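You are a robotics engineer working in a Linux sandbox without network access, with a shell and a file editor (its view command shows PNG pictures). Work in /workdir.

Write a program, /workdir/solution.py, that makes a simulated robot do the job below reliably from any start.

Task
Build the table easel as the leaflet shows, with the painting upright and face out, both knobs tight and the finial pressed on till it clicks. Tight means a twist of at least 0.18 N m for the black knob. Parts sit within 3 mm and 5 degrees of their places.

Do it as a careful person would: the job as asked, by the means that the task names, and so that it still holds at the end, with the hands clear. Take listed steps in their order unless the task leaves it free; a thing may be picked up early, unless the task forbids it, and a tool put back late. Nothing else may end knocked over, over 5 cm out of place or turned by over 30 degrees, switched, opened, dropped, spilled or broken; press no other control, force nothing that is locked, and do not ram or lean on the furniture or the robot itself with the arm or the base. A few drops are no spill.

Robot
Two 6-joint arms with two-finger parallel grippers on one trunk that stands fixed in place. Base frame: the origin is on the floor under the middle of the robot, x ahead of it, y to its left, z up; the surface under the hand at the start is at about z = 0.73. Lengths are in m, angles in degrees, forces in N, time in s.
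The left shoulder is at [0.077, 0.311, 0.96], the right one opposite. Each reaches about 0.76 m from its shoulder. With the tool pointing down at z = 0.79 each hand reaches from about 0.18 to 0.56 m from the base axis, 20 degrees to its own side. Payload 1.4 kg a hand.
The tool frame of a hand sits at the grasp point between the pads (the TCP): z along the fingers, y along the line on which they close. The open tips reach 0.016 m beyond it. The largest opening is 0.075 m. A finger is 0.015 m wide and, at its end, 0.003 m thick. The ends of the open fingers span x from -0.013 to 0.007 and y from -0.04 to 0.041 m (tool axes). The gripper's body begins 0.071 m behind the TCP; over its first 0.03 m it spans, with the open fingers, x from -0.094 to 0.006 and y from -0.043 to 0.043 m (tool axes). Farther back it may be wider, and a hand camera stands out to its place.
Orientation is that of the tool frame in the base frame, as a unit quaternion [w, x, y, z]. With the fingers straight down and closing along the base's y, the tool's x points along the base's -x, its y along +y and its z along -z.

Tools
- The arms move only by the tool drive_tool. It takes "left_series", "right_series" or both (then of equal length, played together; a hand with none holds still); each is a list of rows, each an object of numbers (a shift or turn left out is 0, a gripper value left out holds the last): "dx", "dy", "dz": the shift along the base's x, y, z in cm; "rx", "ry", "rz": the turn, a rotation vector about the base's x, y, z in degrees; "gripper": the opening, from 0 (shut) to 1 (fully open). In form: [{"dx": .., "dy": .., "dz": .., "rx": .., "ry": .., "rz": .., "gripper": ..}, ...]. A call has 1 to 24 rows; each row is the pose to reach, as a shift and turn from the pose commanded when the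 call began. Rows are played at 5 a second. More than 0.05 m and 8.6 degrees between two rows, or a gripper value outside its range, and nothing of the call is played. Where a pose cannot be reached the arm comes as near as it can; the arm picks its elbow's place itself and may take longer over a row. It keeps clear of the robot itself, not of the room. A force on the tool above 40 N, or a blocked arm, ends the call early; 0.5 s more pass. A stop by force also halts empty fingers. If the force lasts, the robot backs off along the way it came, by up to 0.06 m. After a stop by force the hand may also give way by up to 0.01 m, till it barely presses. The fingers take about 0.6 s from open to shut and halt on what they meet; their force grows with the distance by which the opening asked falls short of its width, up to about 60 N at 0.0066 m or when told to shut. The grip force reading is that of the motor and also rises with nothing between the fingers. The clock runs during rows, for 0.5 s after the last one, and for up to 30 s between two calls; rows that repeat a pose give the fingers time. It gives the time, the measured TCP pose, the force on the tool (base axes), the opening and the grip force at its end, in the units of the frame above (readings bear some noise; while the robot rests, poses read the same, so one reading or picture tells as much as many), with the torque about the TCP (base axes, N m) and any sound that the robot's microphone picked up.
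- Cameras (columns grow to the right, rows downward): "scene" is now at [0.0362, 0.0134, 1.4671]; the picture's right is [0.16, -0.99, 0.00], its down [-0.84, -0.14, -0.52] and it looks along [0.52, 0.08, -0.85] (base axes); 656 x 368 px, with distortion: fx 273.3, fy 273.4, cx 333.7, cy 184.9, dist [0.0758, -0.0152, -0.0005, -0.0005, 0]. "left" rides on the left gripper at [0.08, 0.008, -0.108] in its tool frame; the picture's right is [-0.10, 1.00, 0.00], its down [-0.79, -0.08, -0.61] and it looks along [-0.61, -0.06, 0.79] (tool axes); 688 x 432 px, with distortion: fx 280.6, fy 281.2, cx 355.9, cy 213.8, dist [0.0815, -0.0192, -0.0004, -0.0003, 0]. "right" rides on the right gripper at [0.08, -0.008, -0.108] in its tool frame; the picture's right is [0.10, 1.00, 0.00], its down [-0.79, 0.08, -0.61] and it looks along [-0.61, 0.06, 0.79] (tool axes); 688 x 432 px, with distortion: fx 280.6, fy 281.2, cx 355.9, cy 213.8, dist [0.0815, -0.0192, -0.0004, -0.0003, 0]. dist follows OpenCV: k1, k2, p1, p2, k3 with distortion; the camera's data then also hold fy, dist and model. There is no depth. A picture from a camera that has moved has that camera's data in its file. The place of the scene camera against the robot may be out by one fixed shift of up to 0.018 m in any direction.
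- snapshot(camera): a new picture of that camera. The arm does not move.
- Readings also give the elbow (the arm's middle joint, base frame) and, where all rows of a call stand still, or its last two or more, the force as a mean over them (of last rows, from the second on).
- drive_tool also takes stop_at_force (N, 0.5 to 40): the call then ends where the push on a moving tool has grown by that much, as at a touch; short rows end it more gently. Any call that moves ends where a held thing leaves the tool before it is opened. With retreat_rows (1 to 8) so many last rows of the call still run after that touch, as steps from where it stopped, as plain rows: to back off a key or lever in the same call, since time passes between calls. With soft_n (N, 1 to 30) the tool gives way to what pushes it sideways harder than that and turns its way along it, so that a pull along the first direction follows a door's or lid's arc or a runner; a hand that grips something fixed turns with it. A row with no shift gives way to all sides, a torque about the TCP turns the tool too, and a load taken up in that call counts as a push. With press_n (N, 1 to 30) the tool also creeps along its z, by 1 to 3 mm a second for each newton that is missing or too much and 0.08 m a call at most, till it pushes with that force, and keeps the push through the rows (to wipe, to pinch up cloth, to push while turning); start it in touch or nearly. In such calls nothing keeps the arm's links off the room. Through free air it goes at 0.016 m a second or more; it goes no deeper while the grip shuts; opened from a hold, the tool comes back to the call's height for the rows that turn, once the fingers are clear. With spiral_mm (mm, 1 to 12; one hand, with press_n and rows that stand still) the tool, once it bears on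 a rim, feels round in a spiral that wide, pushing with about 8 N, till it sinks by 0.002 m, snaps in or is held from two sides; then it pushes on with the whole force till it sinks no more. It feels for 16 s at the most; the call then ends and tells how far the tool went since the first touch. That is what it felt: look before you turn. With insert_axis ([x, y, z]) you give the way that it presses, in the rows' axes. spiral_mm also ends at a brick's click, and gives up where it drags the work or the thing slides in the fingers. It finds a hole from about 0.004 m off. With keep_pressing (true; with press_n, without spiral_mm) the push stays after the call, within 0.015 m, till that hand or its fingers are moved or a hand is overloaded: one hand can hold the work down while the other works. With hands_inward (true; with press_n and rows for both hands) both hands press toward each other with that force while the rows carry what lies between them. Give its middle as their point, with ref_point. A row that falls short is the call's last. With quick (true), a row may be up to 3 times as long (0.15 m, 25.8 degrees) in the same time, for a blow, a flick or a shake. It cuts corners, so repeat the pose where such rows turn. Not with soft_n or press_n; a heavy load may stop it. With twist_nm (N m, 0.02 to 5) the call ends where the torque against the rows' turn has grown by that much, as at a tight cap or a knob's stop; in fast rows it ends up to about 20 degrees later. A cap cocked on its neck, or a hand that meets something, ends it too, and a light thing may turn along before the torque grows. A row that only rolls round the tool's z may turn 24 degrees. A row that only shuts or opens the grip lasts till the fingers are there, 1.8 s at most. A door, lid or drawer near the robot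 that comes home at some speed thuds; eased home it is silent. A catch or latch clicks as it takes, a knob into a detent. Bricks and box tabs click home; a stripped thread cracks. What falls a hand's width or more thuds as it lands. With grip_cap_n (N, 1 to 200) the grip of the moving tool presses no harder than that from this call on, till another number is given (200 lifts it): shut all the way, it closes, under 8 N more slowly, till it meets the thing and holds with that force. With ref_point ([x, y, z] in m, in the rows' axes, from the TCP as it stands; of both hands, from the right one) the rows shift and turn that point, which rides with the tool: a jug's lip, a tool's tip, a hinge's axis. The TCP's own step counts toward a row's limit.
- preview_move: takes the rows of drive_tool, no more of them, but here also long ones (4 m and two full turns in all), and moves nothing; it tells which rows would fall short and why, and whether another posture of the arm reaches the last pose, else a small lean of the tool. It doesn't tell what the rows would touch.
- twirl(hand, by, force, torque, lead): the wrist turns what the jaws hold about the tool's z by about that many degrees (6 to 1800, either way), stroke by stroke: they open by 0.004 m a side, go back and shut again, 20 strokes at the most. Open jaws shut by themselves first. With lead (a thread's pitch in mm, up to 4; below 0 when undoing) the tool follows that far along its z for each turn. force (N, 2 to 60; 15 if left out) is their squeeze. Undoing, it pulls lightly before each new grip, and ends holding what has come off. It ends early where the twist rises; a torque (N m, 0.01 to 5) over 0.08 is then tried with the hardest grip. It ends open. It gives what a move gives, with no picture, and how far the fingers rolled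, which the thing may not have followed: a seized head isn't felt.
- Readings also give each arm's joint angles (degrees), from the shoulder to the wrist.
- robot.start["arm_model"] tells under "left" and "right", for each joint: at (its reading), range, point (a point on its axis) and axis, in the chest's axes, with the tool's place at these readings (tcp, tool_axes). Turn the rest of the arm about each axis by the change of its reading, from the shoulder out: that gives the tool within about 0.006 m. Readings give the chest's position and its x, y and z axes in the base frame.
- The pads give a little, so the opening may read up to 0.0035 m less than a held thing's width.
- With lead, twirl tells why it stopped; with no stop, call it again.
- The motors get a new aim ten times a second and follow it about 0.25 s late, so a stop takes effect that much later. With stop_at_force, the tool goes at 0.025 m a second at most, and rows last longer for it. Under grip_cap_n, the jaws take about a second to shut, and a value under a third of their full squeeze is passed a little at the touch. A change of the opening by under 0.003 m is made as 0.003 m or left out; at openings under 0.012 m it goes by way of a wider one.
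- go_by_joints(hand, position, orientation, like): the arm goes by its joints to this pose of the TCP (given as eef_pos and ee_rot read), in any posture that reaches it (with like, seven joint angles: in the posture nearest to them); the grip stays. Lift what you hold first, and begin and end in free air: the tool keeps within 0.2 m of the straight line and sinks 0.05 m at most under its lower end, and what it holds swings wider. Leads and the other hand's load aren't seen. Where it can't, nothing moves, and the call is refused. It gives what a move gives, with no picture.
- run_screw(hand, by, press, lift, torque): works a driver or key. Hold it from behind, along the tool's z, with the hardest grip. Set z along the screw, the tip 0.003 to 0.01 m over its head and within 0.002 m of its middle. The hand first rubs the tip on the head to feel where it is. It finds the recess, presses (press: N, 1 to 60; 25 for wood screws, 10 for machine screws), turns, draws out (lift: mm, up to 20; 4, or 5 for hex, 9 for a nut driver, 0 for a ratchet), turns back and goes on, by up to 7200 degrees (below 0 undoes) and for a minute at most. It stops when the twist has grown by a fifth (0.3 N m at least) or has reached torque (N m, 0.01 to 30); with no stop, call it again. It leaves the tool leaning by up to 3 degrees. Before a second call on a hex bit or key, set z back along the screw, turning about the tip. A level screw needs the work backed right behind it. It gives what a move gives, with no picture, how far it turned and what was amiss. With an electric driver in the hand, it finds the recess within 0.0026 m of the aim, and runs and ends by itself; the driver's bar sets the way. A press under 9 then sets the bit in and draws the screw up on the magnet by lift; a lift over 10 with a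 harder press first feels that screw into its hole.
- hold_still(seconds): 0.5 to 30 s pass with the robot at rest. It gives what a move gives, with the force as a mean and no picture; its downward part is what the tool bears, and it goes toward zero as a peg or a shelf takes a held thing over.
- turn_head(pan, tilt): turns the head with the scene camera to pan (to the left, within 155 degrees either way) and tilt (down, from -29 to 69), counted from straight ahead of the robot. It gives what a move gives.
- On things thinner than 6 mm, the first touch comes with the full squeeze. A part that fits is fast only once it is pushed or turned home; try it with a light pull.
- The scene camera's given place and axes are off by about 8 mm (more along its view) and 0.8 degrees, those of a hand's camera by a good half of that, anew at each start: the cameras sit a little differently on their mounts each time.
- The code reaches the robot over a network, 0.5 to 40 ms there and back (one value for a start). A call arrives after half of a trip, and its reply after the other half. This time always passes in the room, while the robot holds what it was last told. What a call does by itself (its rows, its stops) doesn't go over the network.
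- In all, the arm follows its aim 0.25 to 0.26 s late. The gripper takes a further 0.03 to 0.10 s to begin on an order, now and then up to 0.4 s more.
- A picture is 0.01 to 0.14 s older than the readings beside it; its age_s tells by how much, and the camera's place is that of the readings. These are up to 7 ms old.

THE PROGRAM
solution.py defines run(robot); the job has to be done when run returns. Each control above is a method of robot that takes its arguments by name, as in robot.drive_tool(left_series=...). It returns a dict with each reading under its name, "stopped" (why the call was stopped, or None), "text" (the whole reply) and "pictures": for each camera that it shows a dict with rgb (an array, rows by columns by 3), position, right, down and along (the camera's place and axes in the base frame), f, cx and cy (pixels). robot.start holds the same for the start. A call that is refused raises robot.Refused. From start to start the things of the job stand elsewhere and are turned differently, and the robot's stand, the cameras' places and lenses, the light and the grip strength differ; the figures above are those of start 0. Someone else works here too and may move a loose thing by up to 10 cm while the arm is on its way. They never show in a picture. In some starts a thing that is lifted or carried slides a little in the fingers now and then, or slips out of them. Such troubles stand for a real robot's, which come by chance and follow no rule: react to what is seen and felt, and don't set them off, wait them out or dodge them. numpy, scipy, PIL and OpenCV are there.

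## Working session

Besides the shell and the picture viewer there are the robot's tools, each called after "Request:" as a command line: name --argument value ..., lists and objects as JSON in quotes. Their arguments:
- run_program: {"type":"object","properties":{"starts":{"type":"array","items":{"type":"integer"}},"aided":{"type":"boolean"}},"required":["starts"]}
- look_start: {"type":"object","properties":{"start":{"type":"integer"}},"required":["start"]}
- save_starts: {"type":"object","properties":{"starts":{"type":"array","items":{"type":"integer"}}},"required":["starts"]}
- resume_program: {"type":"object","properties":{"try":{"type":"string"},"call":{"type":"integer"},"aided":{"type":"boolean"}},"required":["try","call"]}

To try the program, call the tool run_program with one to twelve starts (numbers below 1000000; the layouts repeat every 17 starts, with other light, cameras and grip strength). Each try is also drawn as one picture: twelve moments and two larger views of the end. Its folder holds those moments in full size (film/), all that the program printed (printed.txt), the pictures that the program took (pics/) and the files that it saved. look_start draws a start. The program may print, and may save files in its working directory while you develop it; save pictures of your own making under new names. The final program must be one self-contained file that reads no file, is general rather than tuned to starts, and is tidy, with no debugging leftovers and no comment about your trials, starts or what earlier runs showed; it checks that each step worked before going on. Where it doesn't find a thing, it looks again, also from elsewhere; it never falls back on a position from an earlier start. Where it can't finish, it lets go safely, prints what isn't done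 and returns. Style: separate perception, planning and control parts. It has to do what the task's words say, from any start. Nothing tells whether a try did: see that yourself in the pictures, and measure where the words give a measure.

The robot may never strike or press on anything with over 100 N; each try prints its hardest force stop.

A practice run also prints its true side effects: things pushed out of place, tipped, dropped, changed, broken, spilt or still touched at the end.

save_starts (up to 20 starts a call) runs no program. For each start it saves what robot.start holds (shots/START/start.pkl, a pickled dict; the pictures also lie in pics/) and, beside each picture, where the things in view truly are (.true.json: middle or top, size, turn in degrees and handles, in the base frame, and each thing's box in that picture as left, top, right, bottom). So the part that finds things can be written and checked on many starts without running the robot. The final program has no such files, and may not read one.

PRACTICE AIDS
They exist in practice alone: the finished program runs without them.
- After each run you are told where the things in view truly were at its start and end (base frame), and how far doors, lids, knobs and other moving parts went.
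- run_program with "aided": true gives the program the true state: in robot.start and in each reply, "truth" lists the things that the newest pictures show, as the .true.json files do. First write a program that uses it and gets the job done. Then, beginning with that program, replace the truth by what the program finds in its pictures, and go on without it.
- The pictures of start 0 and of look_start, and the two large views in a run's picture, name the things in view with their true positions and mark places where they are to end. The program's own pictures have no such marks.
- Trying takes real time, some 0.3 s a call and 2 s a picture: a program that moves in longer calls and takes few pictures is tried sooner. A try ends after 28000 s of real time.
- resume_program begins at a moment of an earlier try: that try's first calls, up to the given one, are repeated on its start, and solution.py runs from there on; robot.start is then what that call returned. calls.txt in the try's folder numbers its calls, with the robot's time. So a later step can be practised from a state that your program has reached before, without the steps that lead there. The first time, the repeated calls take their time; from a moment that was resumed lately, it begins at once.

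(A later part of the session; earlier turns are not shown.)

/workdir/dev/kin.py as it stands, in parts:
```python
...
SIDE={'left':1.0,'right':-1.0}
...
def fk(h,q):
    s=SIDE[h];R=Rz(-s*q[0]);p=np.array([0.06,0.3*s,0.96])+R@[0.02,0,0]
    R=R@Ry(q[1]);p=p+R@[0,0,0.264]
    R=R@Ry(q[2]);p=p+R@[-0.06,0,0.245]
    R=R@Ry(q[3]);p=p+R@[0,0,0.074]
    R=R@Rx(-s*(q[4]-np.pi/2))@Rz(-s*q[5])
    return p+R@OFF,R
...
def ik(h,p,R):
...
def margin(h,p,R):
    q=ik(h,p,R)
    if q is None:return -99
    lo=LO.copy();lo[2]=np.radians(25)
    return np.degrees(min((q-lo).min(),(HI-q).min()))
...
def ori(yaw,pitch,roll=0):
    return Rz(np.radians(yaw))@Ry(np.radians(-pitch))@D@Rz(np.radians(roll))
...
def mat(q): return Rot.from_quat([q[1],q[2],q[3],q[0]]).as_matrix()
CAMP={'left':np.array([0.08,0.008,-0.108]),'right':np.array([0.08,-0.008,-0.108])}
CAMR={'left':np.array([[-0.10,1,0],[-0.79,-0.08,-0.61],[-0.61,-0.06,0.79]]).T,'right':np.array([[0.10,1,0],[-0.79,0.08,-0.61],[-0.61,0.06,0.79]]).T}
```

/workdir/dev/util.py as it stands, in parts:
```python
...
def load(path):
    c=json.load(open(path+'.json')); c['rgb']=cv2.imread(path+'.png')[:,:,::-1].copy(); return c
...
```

```bash
cd /workdir/dev; cat > arm0.py <<'EOF'
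import time,pickle
LOG=[]
class A:
    def __init__(s,robot,h):
        s.r=robot;s.h=h;s.p=np.array(robot.start[h+'_eef_pos']);s.R=mat(robot.start[h+'_ee_rot']);s.qc=ik(h,s.p,s.R);s.q=s.qc.copy();s.verbose=False
    def log(s,r,tag,qs=None):
        s.q=ik(s.h,r[s.h+'_eef_pos'],mat(r[s.h+'_ee_rot']));s.last=r
        LOG.append(dict(tag=tag,h=s.h,qc=s.qc,q=s.q,qs=qs,r={k:v for k,v in r.items() if k not in('pictures',)},pic=r['pictures'].get(s.h)))
        if s.verbose or r['stopped']: print(tag,r['clock'],r['stopped'],'dq',np.round(np.degrees(s.q-s.qc),2),'F',r[s.h+'_wrist_force'])
        return r
    def rows(s,qs,tag='',grip=None,**k):
        for i in range(0,len(qs),24):
            rows=[]
            for q in qs[i:i+24]:
                p,R=fk(s.h,q)
                d=(p-s.p)*100;w=Rot.from_matrix(R@s.R.T).as_rotvec(degrees=True)
                rows.append(dict(zip(['dx','dy','dz','rx','ry','rz'],map(float,[*d,*w]))))
                if grip is not None: rows[-1]['gripper']=grip
            r=s.r.drive_tool(**{s.h+'_series':rows},**k);s.p,s.R,s.qc=p,R,q
            s.log(r,tag,qs[i:i+24])
        return r
    def goto(s,q,tag='goto',extra=1,**k):
        q0=s.qc;n=1
        while True:
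            qs=[q0+(q-q0)*t for t in np.linspace(0,1,n+1)];P=[fk(s.h,x) for x in qs]
            if all(np.linalg.norm(a[0]-b[0])<0.045 and Rot.from_matrix(a[1]@b[1].T).magnitude()<np.radians(8.2) for a,b in zip(P,P[1:])):break
            n+=1
        return s.rows(qs[1:]+[q]*extra,tag,**k)
    def hold(s,t): return s.log(s.r.hold_still(seconds=t),'hold')
    def snap(s,tag='snap'): return s.log(s.r.snapshot(camera=s.h),tag)
EOF
cat > plan_views2.py <<'EOF'
from kin import *
import json
rng=np.random.default_rng(1)
G=np.array([[0,0.04,0.016],[0,-0.04,0.016],[-0.094,0.06,-0.07],[-0.094,-0.06,-0.07],[0.006,0.06,-0.07],[0.006,-0.06,-0.07],[0.1,0.02,-0.1],[0.1,-0.02,-0.1],[0.1,0,-0.14],[-0.044,0,-0.2]])
def hm(P):
    x,y=P[:,0],P[:,1];z=np.full(len(P),0.765)
    z[(x>0.41)&(x<0.66)&(y>0.0)&(y<0.22)]=0.785
    z[(x>0.42)&(x<0.65)&(y<-0.275)&(y>-0.34)]=0.85
    z[(x>0.38)&(y<-0.39)]=0.87
    z[y>0.56]=0.85
    z[x>0.72]=1.1;z[x<0.19]=0.92;z[y<-0.6]=1.5
    return z
def clear(h,q,m=0.022):
    p,R=fk(h,q);P=p+G@R.T
    return (P[:,2]-hm(P)).min()>m
def pathok(h,a,b): return all(clear(h,a+(b-a)*t,0.02) for t in np.linspace(0,1,20))
T={'left':[((0.535,0.11,0.77),7,0.16,0.3),((0.47,0.11,0.78),2,0.12,0.17),((0.535,0.11,0.78),2,0.12,0.16),((0.42,0.28,0.752),5,0.11,0.16),((0.63,0.3,0.752),5,0.12,0.19),((0.53,0.3,0.752),3,0.2,0.3),((0.53,0.42,0.752),4,0.14,0.22),((0.53,0.52,0.755),6,0.14,0.24)],
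'right':[((0.535,0.11,0.77),5,0.16,0.3),((0.433,-0.13,0.749),4,0.11,0.16),((0.63,-0.139,0.746),6,0.12,0.18),((0.55,-0.22,0.74),3,0.12,0.17),((0.436,-0.248,0.744),3,0.11,0.15),((0.399,-0.396,0.741),5,0.11,0.16),((0.533,-0.309,0.79),5,0.18,0.3)]}
out={}
for h in T:
  home=ik(h,[0.32,0.3*SIDE[h],0.97],ori(0,10));last=home;seq=[(home.tolist(),0)]
  for c,n,d0,d1 in T[h]:
    c=np.array(c);cand=[]
    for i in range(30000):
        R=ori(rng.uniform(-100,100),rng.uniform(-45,70),rng.uniform(-110,110))
        d=rng.uniform(d0,d1);px=np.array([rng.uniform(-.2,.2),rng.uniform(-0.5,-0.1),1]);px/=np.linalg.norm(px)
        w=R@CAMR[h]@px;p=c-w*d-R@CAMP[h]
        if w[2]>-0.25 or margin(h,p,R)<6:continue
        q=ik(h,p,R)
        if clear(h,q) and abs(q[4]-np.pi/2)<1.1 and pathok(h,home,q): cand.append((w,q))
        if len(cand)>150:break
    print(h,c,len(cand));sel=[min(cand,key=lambda a:a[0][2])]
    while len(sel)<n: sel.append(max(cand,key=lambda a:min(np.linalg.norm(a[0]-b[0]) for b in sel)))
    for w,q in sel:
        if not pathok(h,last,q): seq.append((home.tolist(),0))
        seq.append((q.round(4).tolist(),1));last=q
  seq.append((home.tolist(),0));out[h]=seq
json.dump(out,open('views.json','w'))
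EOF
python3 plan_views2.py; cd ..; (cat dev/kin.py dev/arm0.py; echo "VIEWS=$(cat dev/views.json)"; cat <<'EOF'
def run(robot):
    t=time.time();arms={}
    for h in ['left','right']:
        a=arms[h]=A(robot,h)
        for q,s in VIEWS[h]:
            a.goto(np.array(q),extra=3)
            if s:a.snap()
        a.goto(ik(h,[0.3,0.42*SIDE[h],0.97],ori(0,10)))
    L,R=arms['left'],arms['right']
    R.goto(ik('right',[0.38,-0.12,0.97],ori(60,45)),extra=3)
    for roll in [0,-80,60]:
        L.goto(ik('left',[0.38,0.05,0.93],ori(-30,10,roll)),extra=3);R.snap('grip')
    L.goto(L.qc,extra=4,grip=0.0);R.snap('grip');L.snap('grip')
    L.goto(L.qc,extra=4,grip=0.3);R.snap('grip');L.snap('grip')
    print(time.time()-t)
    pickle.dump(LOG,open('log.pkl','wb'))
EOF
) > solution.py
```

```text
left [0.535 0.11  0.77 ] 151
left [0.47 0.11 0.78] 151
left [0.535 0.11  0.78 ] 151
left [0.42  0.28  0.752] 151
left [0.63  0.3   0.752] 151
left [0.53  0.3   0.752] 151
left [0.53  0.42  0.752] 151
left [0.53  0.52  0.755] 151
right [0.535 0.11  0.77 ] 151
right [ 0.433 -0.13   0.749] 96
right [ 0.63  -0.139  0.746] 112
right [ 0.55 -0.22  0.74] 4
right [ 0.436 -0.248  0.744] 3
right [ 0.399 -0.396  0.741] 0
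Traceback (most recent call last):
  File "/workdir/dev/plan_views2.py", line 32, in <module>
    print(h,c,len(cand));sel=[min(cand,key=lambda a:a[0][2])]
                              ~~~^^^^^^^^^^^^^^^^^^^^^^^^^^^
ValueError: min() iterable argument is empty
```

Request:
run_program --starts '[0]' --aided true

```text
start 0: the program crashed; ended at 0 s after 0 calls; force stops 0; side effects: none; picture: runs/006_start0/film.png
truly, at the start (base frame, m): easel base middle [0.535, 0.11, 0.756], turned -178.0 degrees; easel upright middle [0.531, 0.245, 0.752], turned -91.0 degrees; stop peg middle [0.433, -0.109, 0.749], turned -90.0 degrees; brass collar middle [0.539, -0.242, 0.74], turned -20.0 degrees; easel upright middle [0.532, 0.299, 0.752], turned -91.0 degrees; stop peg middle [0.433, -0.159, 0.749], turned -90.0 degrees; brass collar middle [0.565, -0.194, 0.74], turned -63.0 degrees; easel mast middle [0.534, 0.355, 0.752], turned -91.0 degrees; easel ledge middle [0.539, 0.519, 0.754], turned 26.0 degrees; top rail middle [0.529, 0.418, 0.751], turned -1.0 degrees; landscape painting middle [0.533, -0.309, 0.791], turned 180.0 degrees; canvas holder middle [0.63, -0.139, 0.746], turned 90.0 degrees; black knob middle [0.592, -0.267, 0.744], turned -49.0 degrees; black knob middle [0.436, -0.248, 0.744], turned -159.0 degrees; walnut finial middle [0.399, -0.396, 0.741], turned 69.0 degrees; red team shirt middle [0.516, -0.489, 0.765], its own corners (two of the hem, then the upper outer ends) [[0.436, -0.483, 0.732], [0.515, -0.463, 0.731], [0.534, -0.587, 0.731], [0.456, -0.416, 0.733]], the middle of its top edge [0.608, -0.541, 0.732], 18% lying open
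truly, at the end (base frame, m): easel base middle [0.535, 0.11, 0.756], turned -178.0 degrees; easel upright middle [0.531, 0.245, 0.752], turned -91.0 degrees; stop peg middle [0.433, -0.109, 0.749], turned -90.0 degrees; brass collar middle [0.539, -0.242, 0.74], turned -20.0 degrees; easel upright middle [0.532, 0.299, 0.752], turned -91.0 degrees; stop peg middle [0.433, -0.159, 0.749], turned -90.0 degrees; brass collar middle [0.565, -0.194, 0.74], turned -63.0 degrees; easel mast middle [0.534, 0.355, 0.752], turned -91.0 degrees; easel ledge middle [0.539, 0.519, 0.754], turned 26.0 degrees; top rail middle [0.529, 0.418, 0.751], turned -1.0 degrees; landscape painting middle [0.533, -0.309, 0.791], turned 180.0 degrees; canvas holder middle [0.63, -0.139, 0.746], turned 90.0 degrees; black knob middle [0.592, -0.267, 0.744], turned -49.0 degrees; black knob middle [0.436, -0.248, 0.744], turned -159.0 degrees; walnut finial middle [0.399, -0.396, 0.741], turned 69.0 degrees; red team shirt middle [0.516, -0.489, 0.765], its own corners (two of the hem, then the upper outer ends) [[0.436, -0.483, 0.732], [0.515, -0.463, 0.731], [0.534, -0.587, 0.731], [0.456, -0.416, 0.733]], the middle of its top edge [0.608, -0.541, 0.732], 18% lying open
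Traceback (most recent call last):
  File "solution.py", line 75, in run
    for q,s in VIEWS[h]:
               ~~~~~^^^
TypeError: list indices must be integers or slices, not str
```

```bash
cd /workdir/dev; python3 - <<'EOF'
s=open('plan_views2.py').read()
s=s.replace("z[(x>0.38)&(y<-0.39)]=0.87","z[(x>0.42)&(y<-0.41)]=0.86")
s=s.replace("((0.55,-0.22,0.74),3,0.12,0.17),((0.436,-0.248,0.744),3,0.11,0.15),((0.399,-0.396,0.741),5,0.11,0.16)","((0.55,-0.22,0.74),3,0.12,0.19),((0.436,-0.248,0.744),3,0.11,0.17),((0.399,-0.396,0.741),5,0.11,0.18)")
s=s.replace("z=np.full(len(P),0.765)","z=np.full(len(P),0.765);z[x<0.39]=0.74")
s=s.replace("print(h,c,len(cand));sel","print(h,c,len(cand))\n    if not cand: continue\n    sel")
open('plan_views2.py','w').write(s)
EOF
python3 plan_views2.py && cd .. && python3 - <<'EOF'
import re
s=open('solution.py').read()
s=re.sub(r'VIEWS=.*',lambda m:'VIEWS='+open('dev/views.json').read(),s)
open('solution.py','w').write(s)
EOF
```

```text
left [0.535 0.11  0.77 ] 151
left [0.47 0.11 0.78] 151
left [0.535 0.11  0.78 ] 151
left [0.42  0.28  0.752] 151
left [0.63  0.3   0.752] 151
left [0.53  0.3   0.752] 151
left [0.53  0.42  0.752] 151
left [0.53  0.52  0.755] 151
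right [0.535 0.11  0.77 ] 151
right [ 0.433 -0.13   0.749] 151
right [ 0.63  -0.139  0.746] 118
right [ 0.55 -0.22  0.74] 143
right [ 0.436 -0.248  0.744] 56
right [ 0.399 -0.396  0.741] 151
right [ 0.533 -0.309  0.79 ] 151
```

Request:
run_program --starts '[0]' --aided true

```text
start 0: the program crashed; ended at 6 s after 3 calls; force stops 0; side effects: none; picture: runs/007_start0/film.png
truly, at the start (base frame, m): easel base middle [0.535, 0.11, 0.756], turned -178.0 degrees; easel upright middle [0.531, 0.245, 0.752], turned -91.0 degrees; stop peg middle [0.433, -0.109, 0.749], turned -90.0 degrees; brass collar middle [0.539, -0.242, 0.74], turned -20.0 degrees; easel upright middle [0.532, 0.299, 0.752], turned -91.0 degrees; stop peg middle [0.433, -0.159, 0.749], turned -90.0 degrees; brass collar middle [0.565, -0.194, 0.74], turned -63.0 degrees; easel mast middle [0.534, 0.355, 0.752], turned -91.0 degrees; easel ledge middle [0.539, 0.519, 0.754], turned 26.0 degrees; top rail middle [0.529, 0.418, 0.751], turned -1.0 degrees; landscape painting middle [0.533, -0.309, 0.791], turned 180.0 degrees; canvas holder middle [0.63, -0.139, 0.746], turned 90.0 degrees; black knob middle [0.592, -0.267, 0.744], turned -49.0 degrees; black knob middle [0.436, -0.248, 0.744], turned -159.0 degrees; walnut finial middle [0.399, -0.396, 0.741], turned 69.0 degrees; red team shirt middle [0.516, -0.489, 0.765], its own corners (two of the hem, then the upper outer ends) [[0.436, -0.483, 0.732], [0.515, -0.463, 0.731], [0.534, -0.587, 0.731], [0.456, -0.416, 0.733]], the middle of its top edge [0.608, -0.541, 0.732], 18% lying open
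truly, at the end (base frame, m): easel base middle [0.535, 0.11, 0.756], turned -178.0 degrees; easel upright middle [0.531, 0.245, 0.752], turned -91.0 degrees; stop peg middle [0.433, -0.109, 0.749], turned -90.0 degrees; brass collar middle [0.539, -0.242, 0.74], turned -20.0 degrees; easel upright middle [0.532, 0.299, 0.752], turned -91.0 degrees; stop peg middle [0.433, -0.159, 0.749], turned -90.0 degrees; brass collar middle [0.565, -0.194, 0.74], turned -63.0 degrees; easel mast middle [0.534, 0.355, 0.752], turned -91.0 degrees; easel ledge middle [0.539, 0.519, 0.754], turned 26.0 degrees; top rail middle [0.529, 0.418, 0.751], turned -1.0 degrees; landscape painting middle [0.533, -0.309, 0.791], turned 180.0 degrees; canvas holder middle [0.63, -0.139, 0.746], turned 90.0 degrees; black knob middle [0.592, -0.267, 0.744], turned -49.0 degrees; black knob middle [0.436, -0.248, 0.744], turned -159.0 degrees; walnut finial middle [0.399, -0.396, 0.741], turned 69.0 degrees; ribbed parts board middle [0.528, 0.373, 0.737], turned -91.0 degrees
Traceback (most recent call last):
  File "solution.py", line 77, in run
    if s:a.snap()
         ~~~~~~^^
  File "solution.py", line 69, in snap
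    def snap(s,tag='snap'): return s.log(s.r.snapshot(camera=s.h),tag)
                                   ~~~~~^^^^^^^^^^^^^^^^^^^^^^^^^^^^^^
  File "solution.py", line 46, in log
    s.q=ik(s.h,r[s.h+'_eef_pos'],mat(r[s.h+'_ee_rot']));s.last=r
               ~^^^^^^^^^^^^^^^^
KeyError: 'left_eef_pos'
```

```bash
cd /workdir; for f in dev/arm0.py solution.py; do python3 - $f <<'EOF'
import sys
s=open(sys.argv[1]).read()
s=s.replace("def snap(s,tag='snap'): return s.log(s.r.snapshot(camera=s.h),tag)","def snap(s,tag='snap'): return s.log({**s.last,**s.r.snapshot(camera=s.h)},tag)")
open(sys.argv[1],'w').write(s)
EOF
done
```

```text
(no output)
```

Request:
run_program --starts '[0]'

```text
start 0: the program ran to its end; ended at 404 s after 195 calls; force stops 0; side effects: none; picture: runs/008_start0/film.png
truly, at the start (base frame, m): easel base middle [0.535, 0.11, 0.756], turned -178.0 degrees; easel upright middle [0.531, 0.245, 0.752], turned -91.0 degrees; stop peg middle [0.433, -0.109, 0.749], turned -90.0 degrees; brass collar middle [0.539, -0.242, 0.74], turned -20.0 degrees; easel upright middle [0.532, 0.299, 0.752], turned -91.0 degrees; stop peg middle [0.433, -0.159, 0.749], turned -90.0 degrees; brass collar middle [0.565, -0.194, 0.74], turned -63.0 degrees; easel mast middle [0.534, 0.355, 0.752], turned -91.0 degrees; easel ledge middle [0.539, 0.519, 0.754], turned 26.0 degrees; top rail middle [0.529, 0.418, 0.751], turned -1.0 degrees; landscape painting middle [0.533, -0.309, 0.791], turned 180.0 degrees; canvas holder middle [0.63, -0.139, 0.746], turned 90.0 degrees; black knob middle [0.592, -0.267, 0.744], turned -49.0 degrees; black knob middle [0.436, -0.248, 0.744], turned -159.0 degrees; walnut finial middle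 [0.399, -0.396, 0.741], turned 69.0 degrees; red team shirt middle [0.516, -0.489, 0.765], its own corners (two of the hem, then the upper outer ends) [[0.436, -0.483, 0.732], [0.515, -0.463, 0.731], [0.534, -0.587, 0.731], [0.456, -0.416, 0.733]], the middle of its top edge [0.608, -0.541, 0.732], 18% lying open
truly, at the end (base frame, m): easel base middle [0.535, 0.11, 0.756], turned -178.0 degrees; easel upright middle [0.531, 0.245, 0.752], turned -91.0 degrees; stop peg middle [0.433, -0.109, 0.749], turned -90.0 degrees; brass collar middle [0.539, -0.242, 0.74], turned -20.0 degrees; easel upright middle [0.532, 0.299, 0.752], turned -91.0 degrees; stop peg middle [0.433, -0.159, 0.749], turned -90.0 degrees; brass collar middle [0.565, -0.194, 0.74], turned -63.0 degrees; easel mast middle [0.534, 0.355, 0.752], turned -91.0 degrees; easel ledge middle [0.539, 0.519, 0.754], turned 26.0 degrees; top rail middle [0.529, 0.418, 0.751], turned -1.0 degrees; landscape painting middle [0.533, -0.31, 0.791], turned 180.0 degrees; canvas holder middle [0.63, -0.139, 0.746], turned 90.0 degrees; black knob middle [0.592, -0.267, 0.744], turned -49.0 degrees; black knob middle [0.436, -0.248, 0.744], turned -159.0 degrees; walnut finial middle [0.399, -0.396, 0.741], turned 69.0 degrees; fittings board middle [0.533, -0.209, 0.745], turned -90.0 degrees
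251.6136622428894
```

```bash
cd /workdir; ls runs/008_start0; cat > dev/sheet.py <<'EOF'
import sys,pickle,cv2,numpy as np
def sheet(ims,path,cols=4,scale=0.5,labels=None):
    out=[]
    for i,im in enumerate(ims):
        im=cv2.resize(im,None,fx=scale,fy=scale,interpolation=cv2.INTER_AREA if scale<1 else cv2.INTER_CUBIC)
        if labels is not None: cv2.putText(im,str(labels[i]),(4,16),0,0.55,(0,255,255),1,cv2.LINE_AA)
        out.append(im)
    H=max(o.shape[0] for o in out);W=max(o.shape[1] for o in out)
    out=[cv2.copyMakeBorder(o,0,H-o.shape[0],0,W-o.shape[1],0) for o in out]
    while len(out)%cols: out.append(out[0]*0)
    cv2.imwrite(path,np.vstack([np.hstack(out[i:i+cols]) for i in range(0,len(out),cols)]))
EOF
cd dev; python3 -c "
from sheet import *
L=[l for l in pickle.load(open('../runs/008_start0/log.pkl','rb')) if l['pic']]
print(len(L))
ims=[l['pic']['rgb'][::-1,::-1,::-1].copy() for l in L]
sheet(ims[:34],'/tmp/a0.png',5,0.45,range(34));sheet(ims[34:],'/tmp/a1.png',5,0.45,range(34,99))
"
```

```text
calls.txt
film
film.png
log.pkl
pics
printed.txt
solution.py
72
```

View /tmp/a0.png

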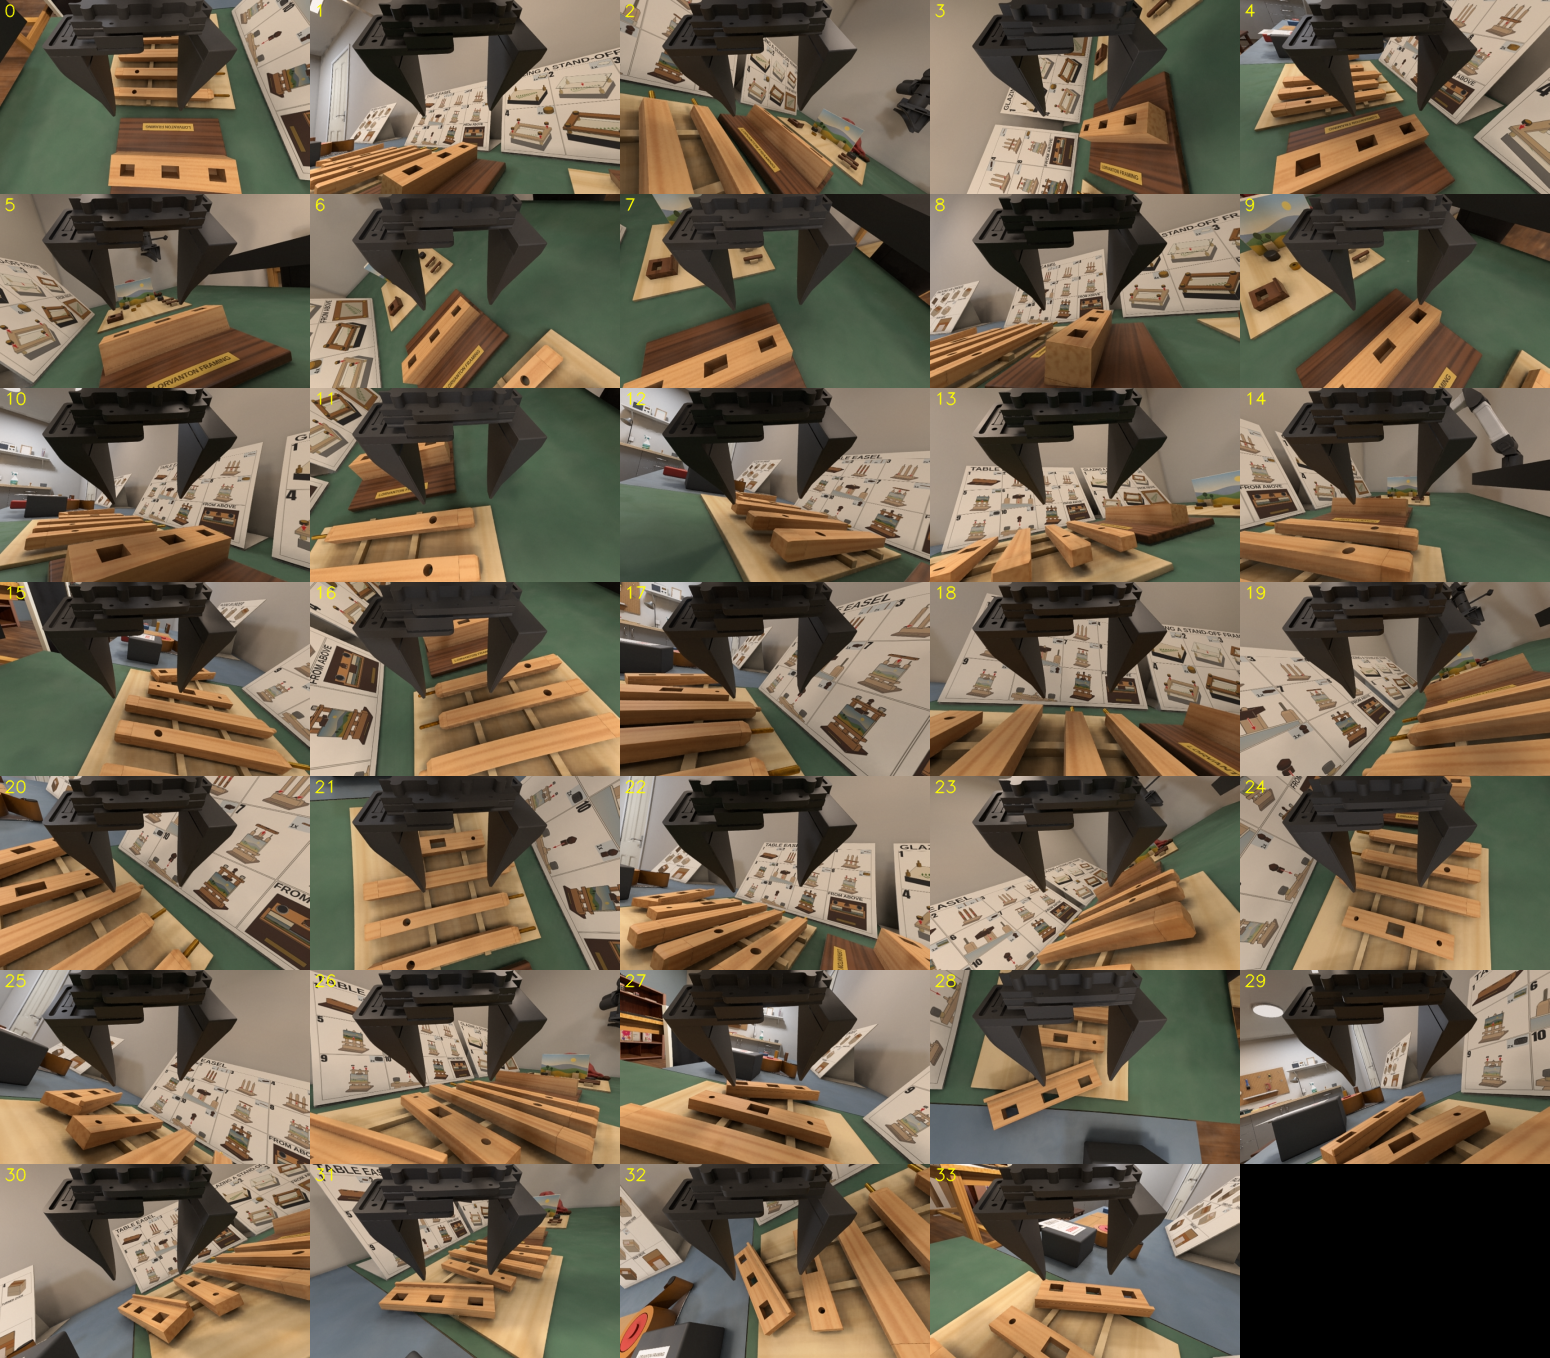

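View /tmp/a1.png

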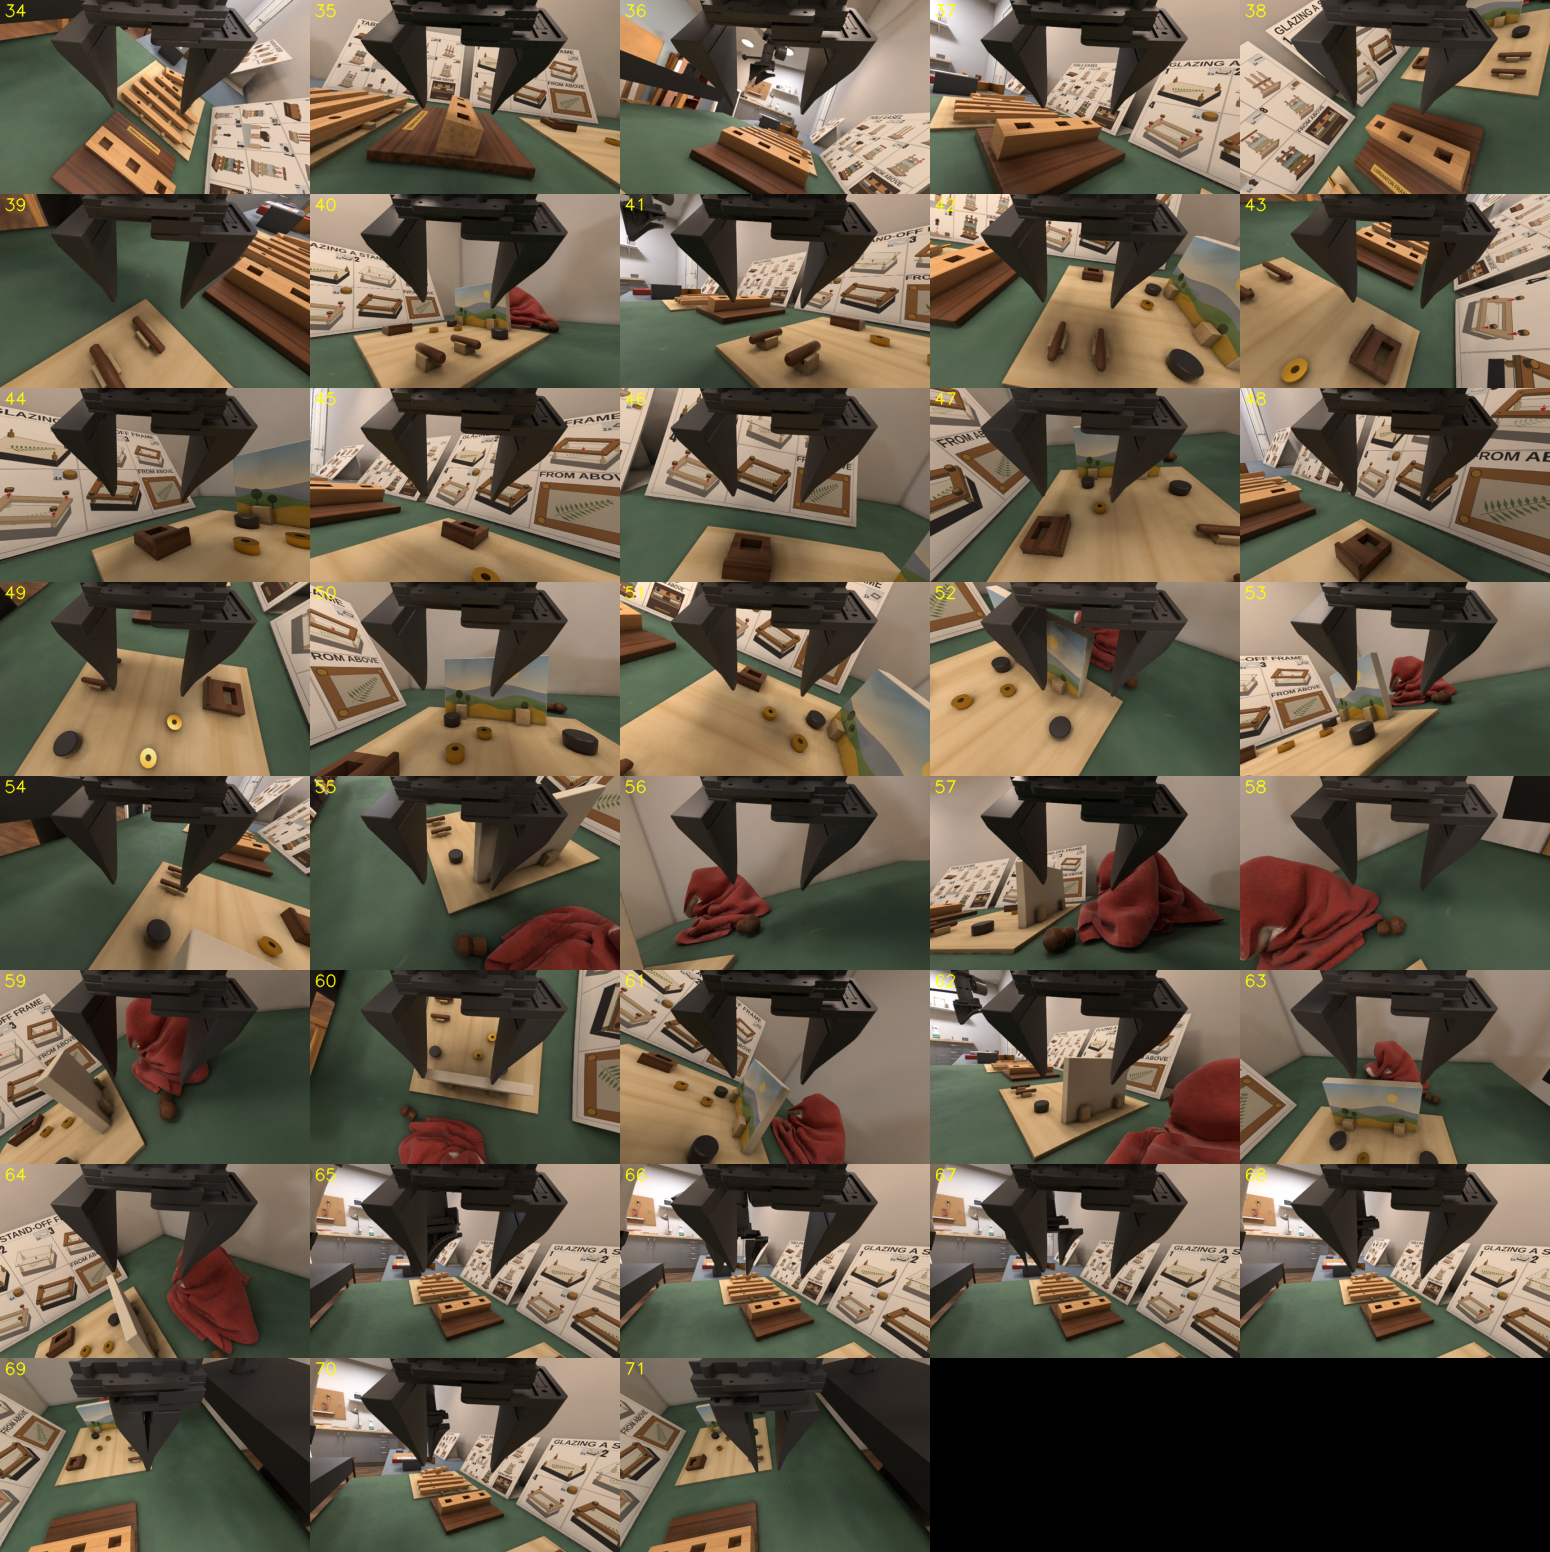

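```bash
cd /workdir/dev; cat > zoom.py <<'EOF'
from sheet import *
def zoom(L,spec,path,cols=3,W=500,H=330):
    out=[]
    for i,cx,cy,s in spec:
        im=L[i]['pic']['rgb'][::-1,::-1,::-1].copy()
        M=np.array([[s,0,W/2-s*cx],[0,s,H/2-s*cy]],float)
        o=cv2.warpAffine(im,M,(W,H),flags=cv2.INTER_CUBIC); o=(255*(o/255.)**0.8).astype(np.uint8); out.append(o)
    sheet(out,path,cols,1,[s[0] for s in spec])
def pics(run): return [l for l in pickle.load(open(f'../runs/{run}/log.pkl','rb')) if l['pic']]
EOF
python3 -c "
from zoom import *
L=pics('008_start0')
zoom(L,[(0,380,380,1.7),(4,240,340,1.7),(8,330,340,2.2),(35,330,300,1.8),(13,370,330,3),(11,280,340,2.5),(16,290,330,2.5),(20,320,330,2.2),(26,520,350,2.5),(30,390,320,2.2),(31,290,300,1.8),(32,350,280,1.8)],'/tmp/a0.png')
zoom(L,[(33,340,300,1.8),(28,250,280,1.8),(25,200,320,2.5),(43,300,350,3),(44,360,340,3),(48,280,370,3),(40,300,350,3.5),(49,350,350,3),(53,270,330,3.5),(55,370,370,3.5),(57,300,360,3.5),(58,330,330,3.5)],'/tmp/a1.png')
"
```

```text
(no output)
```

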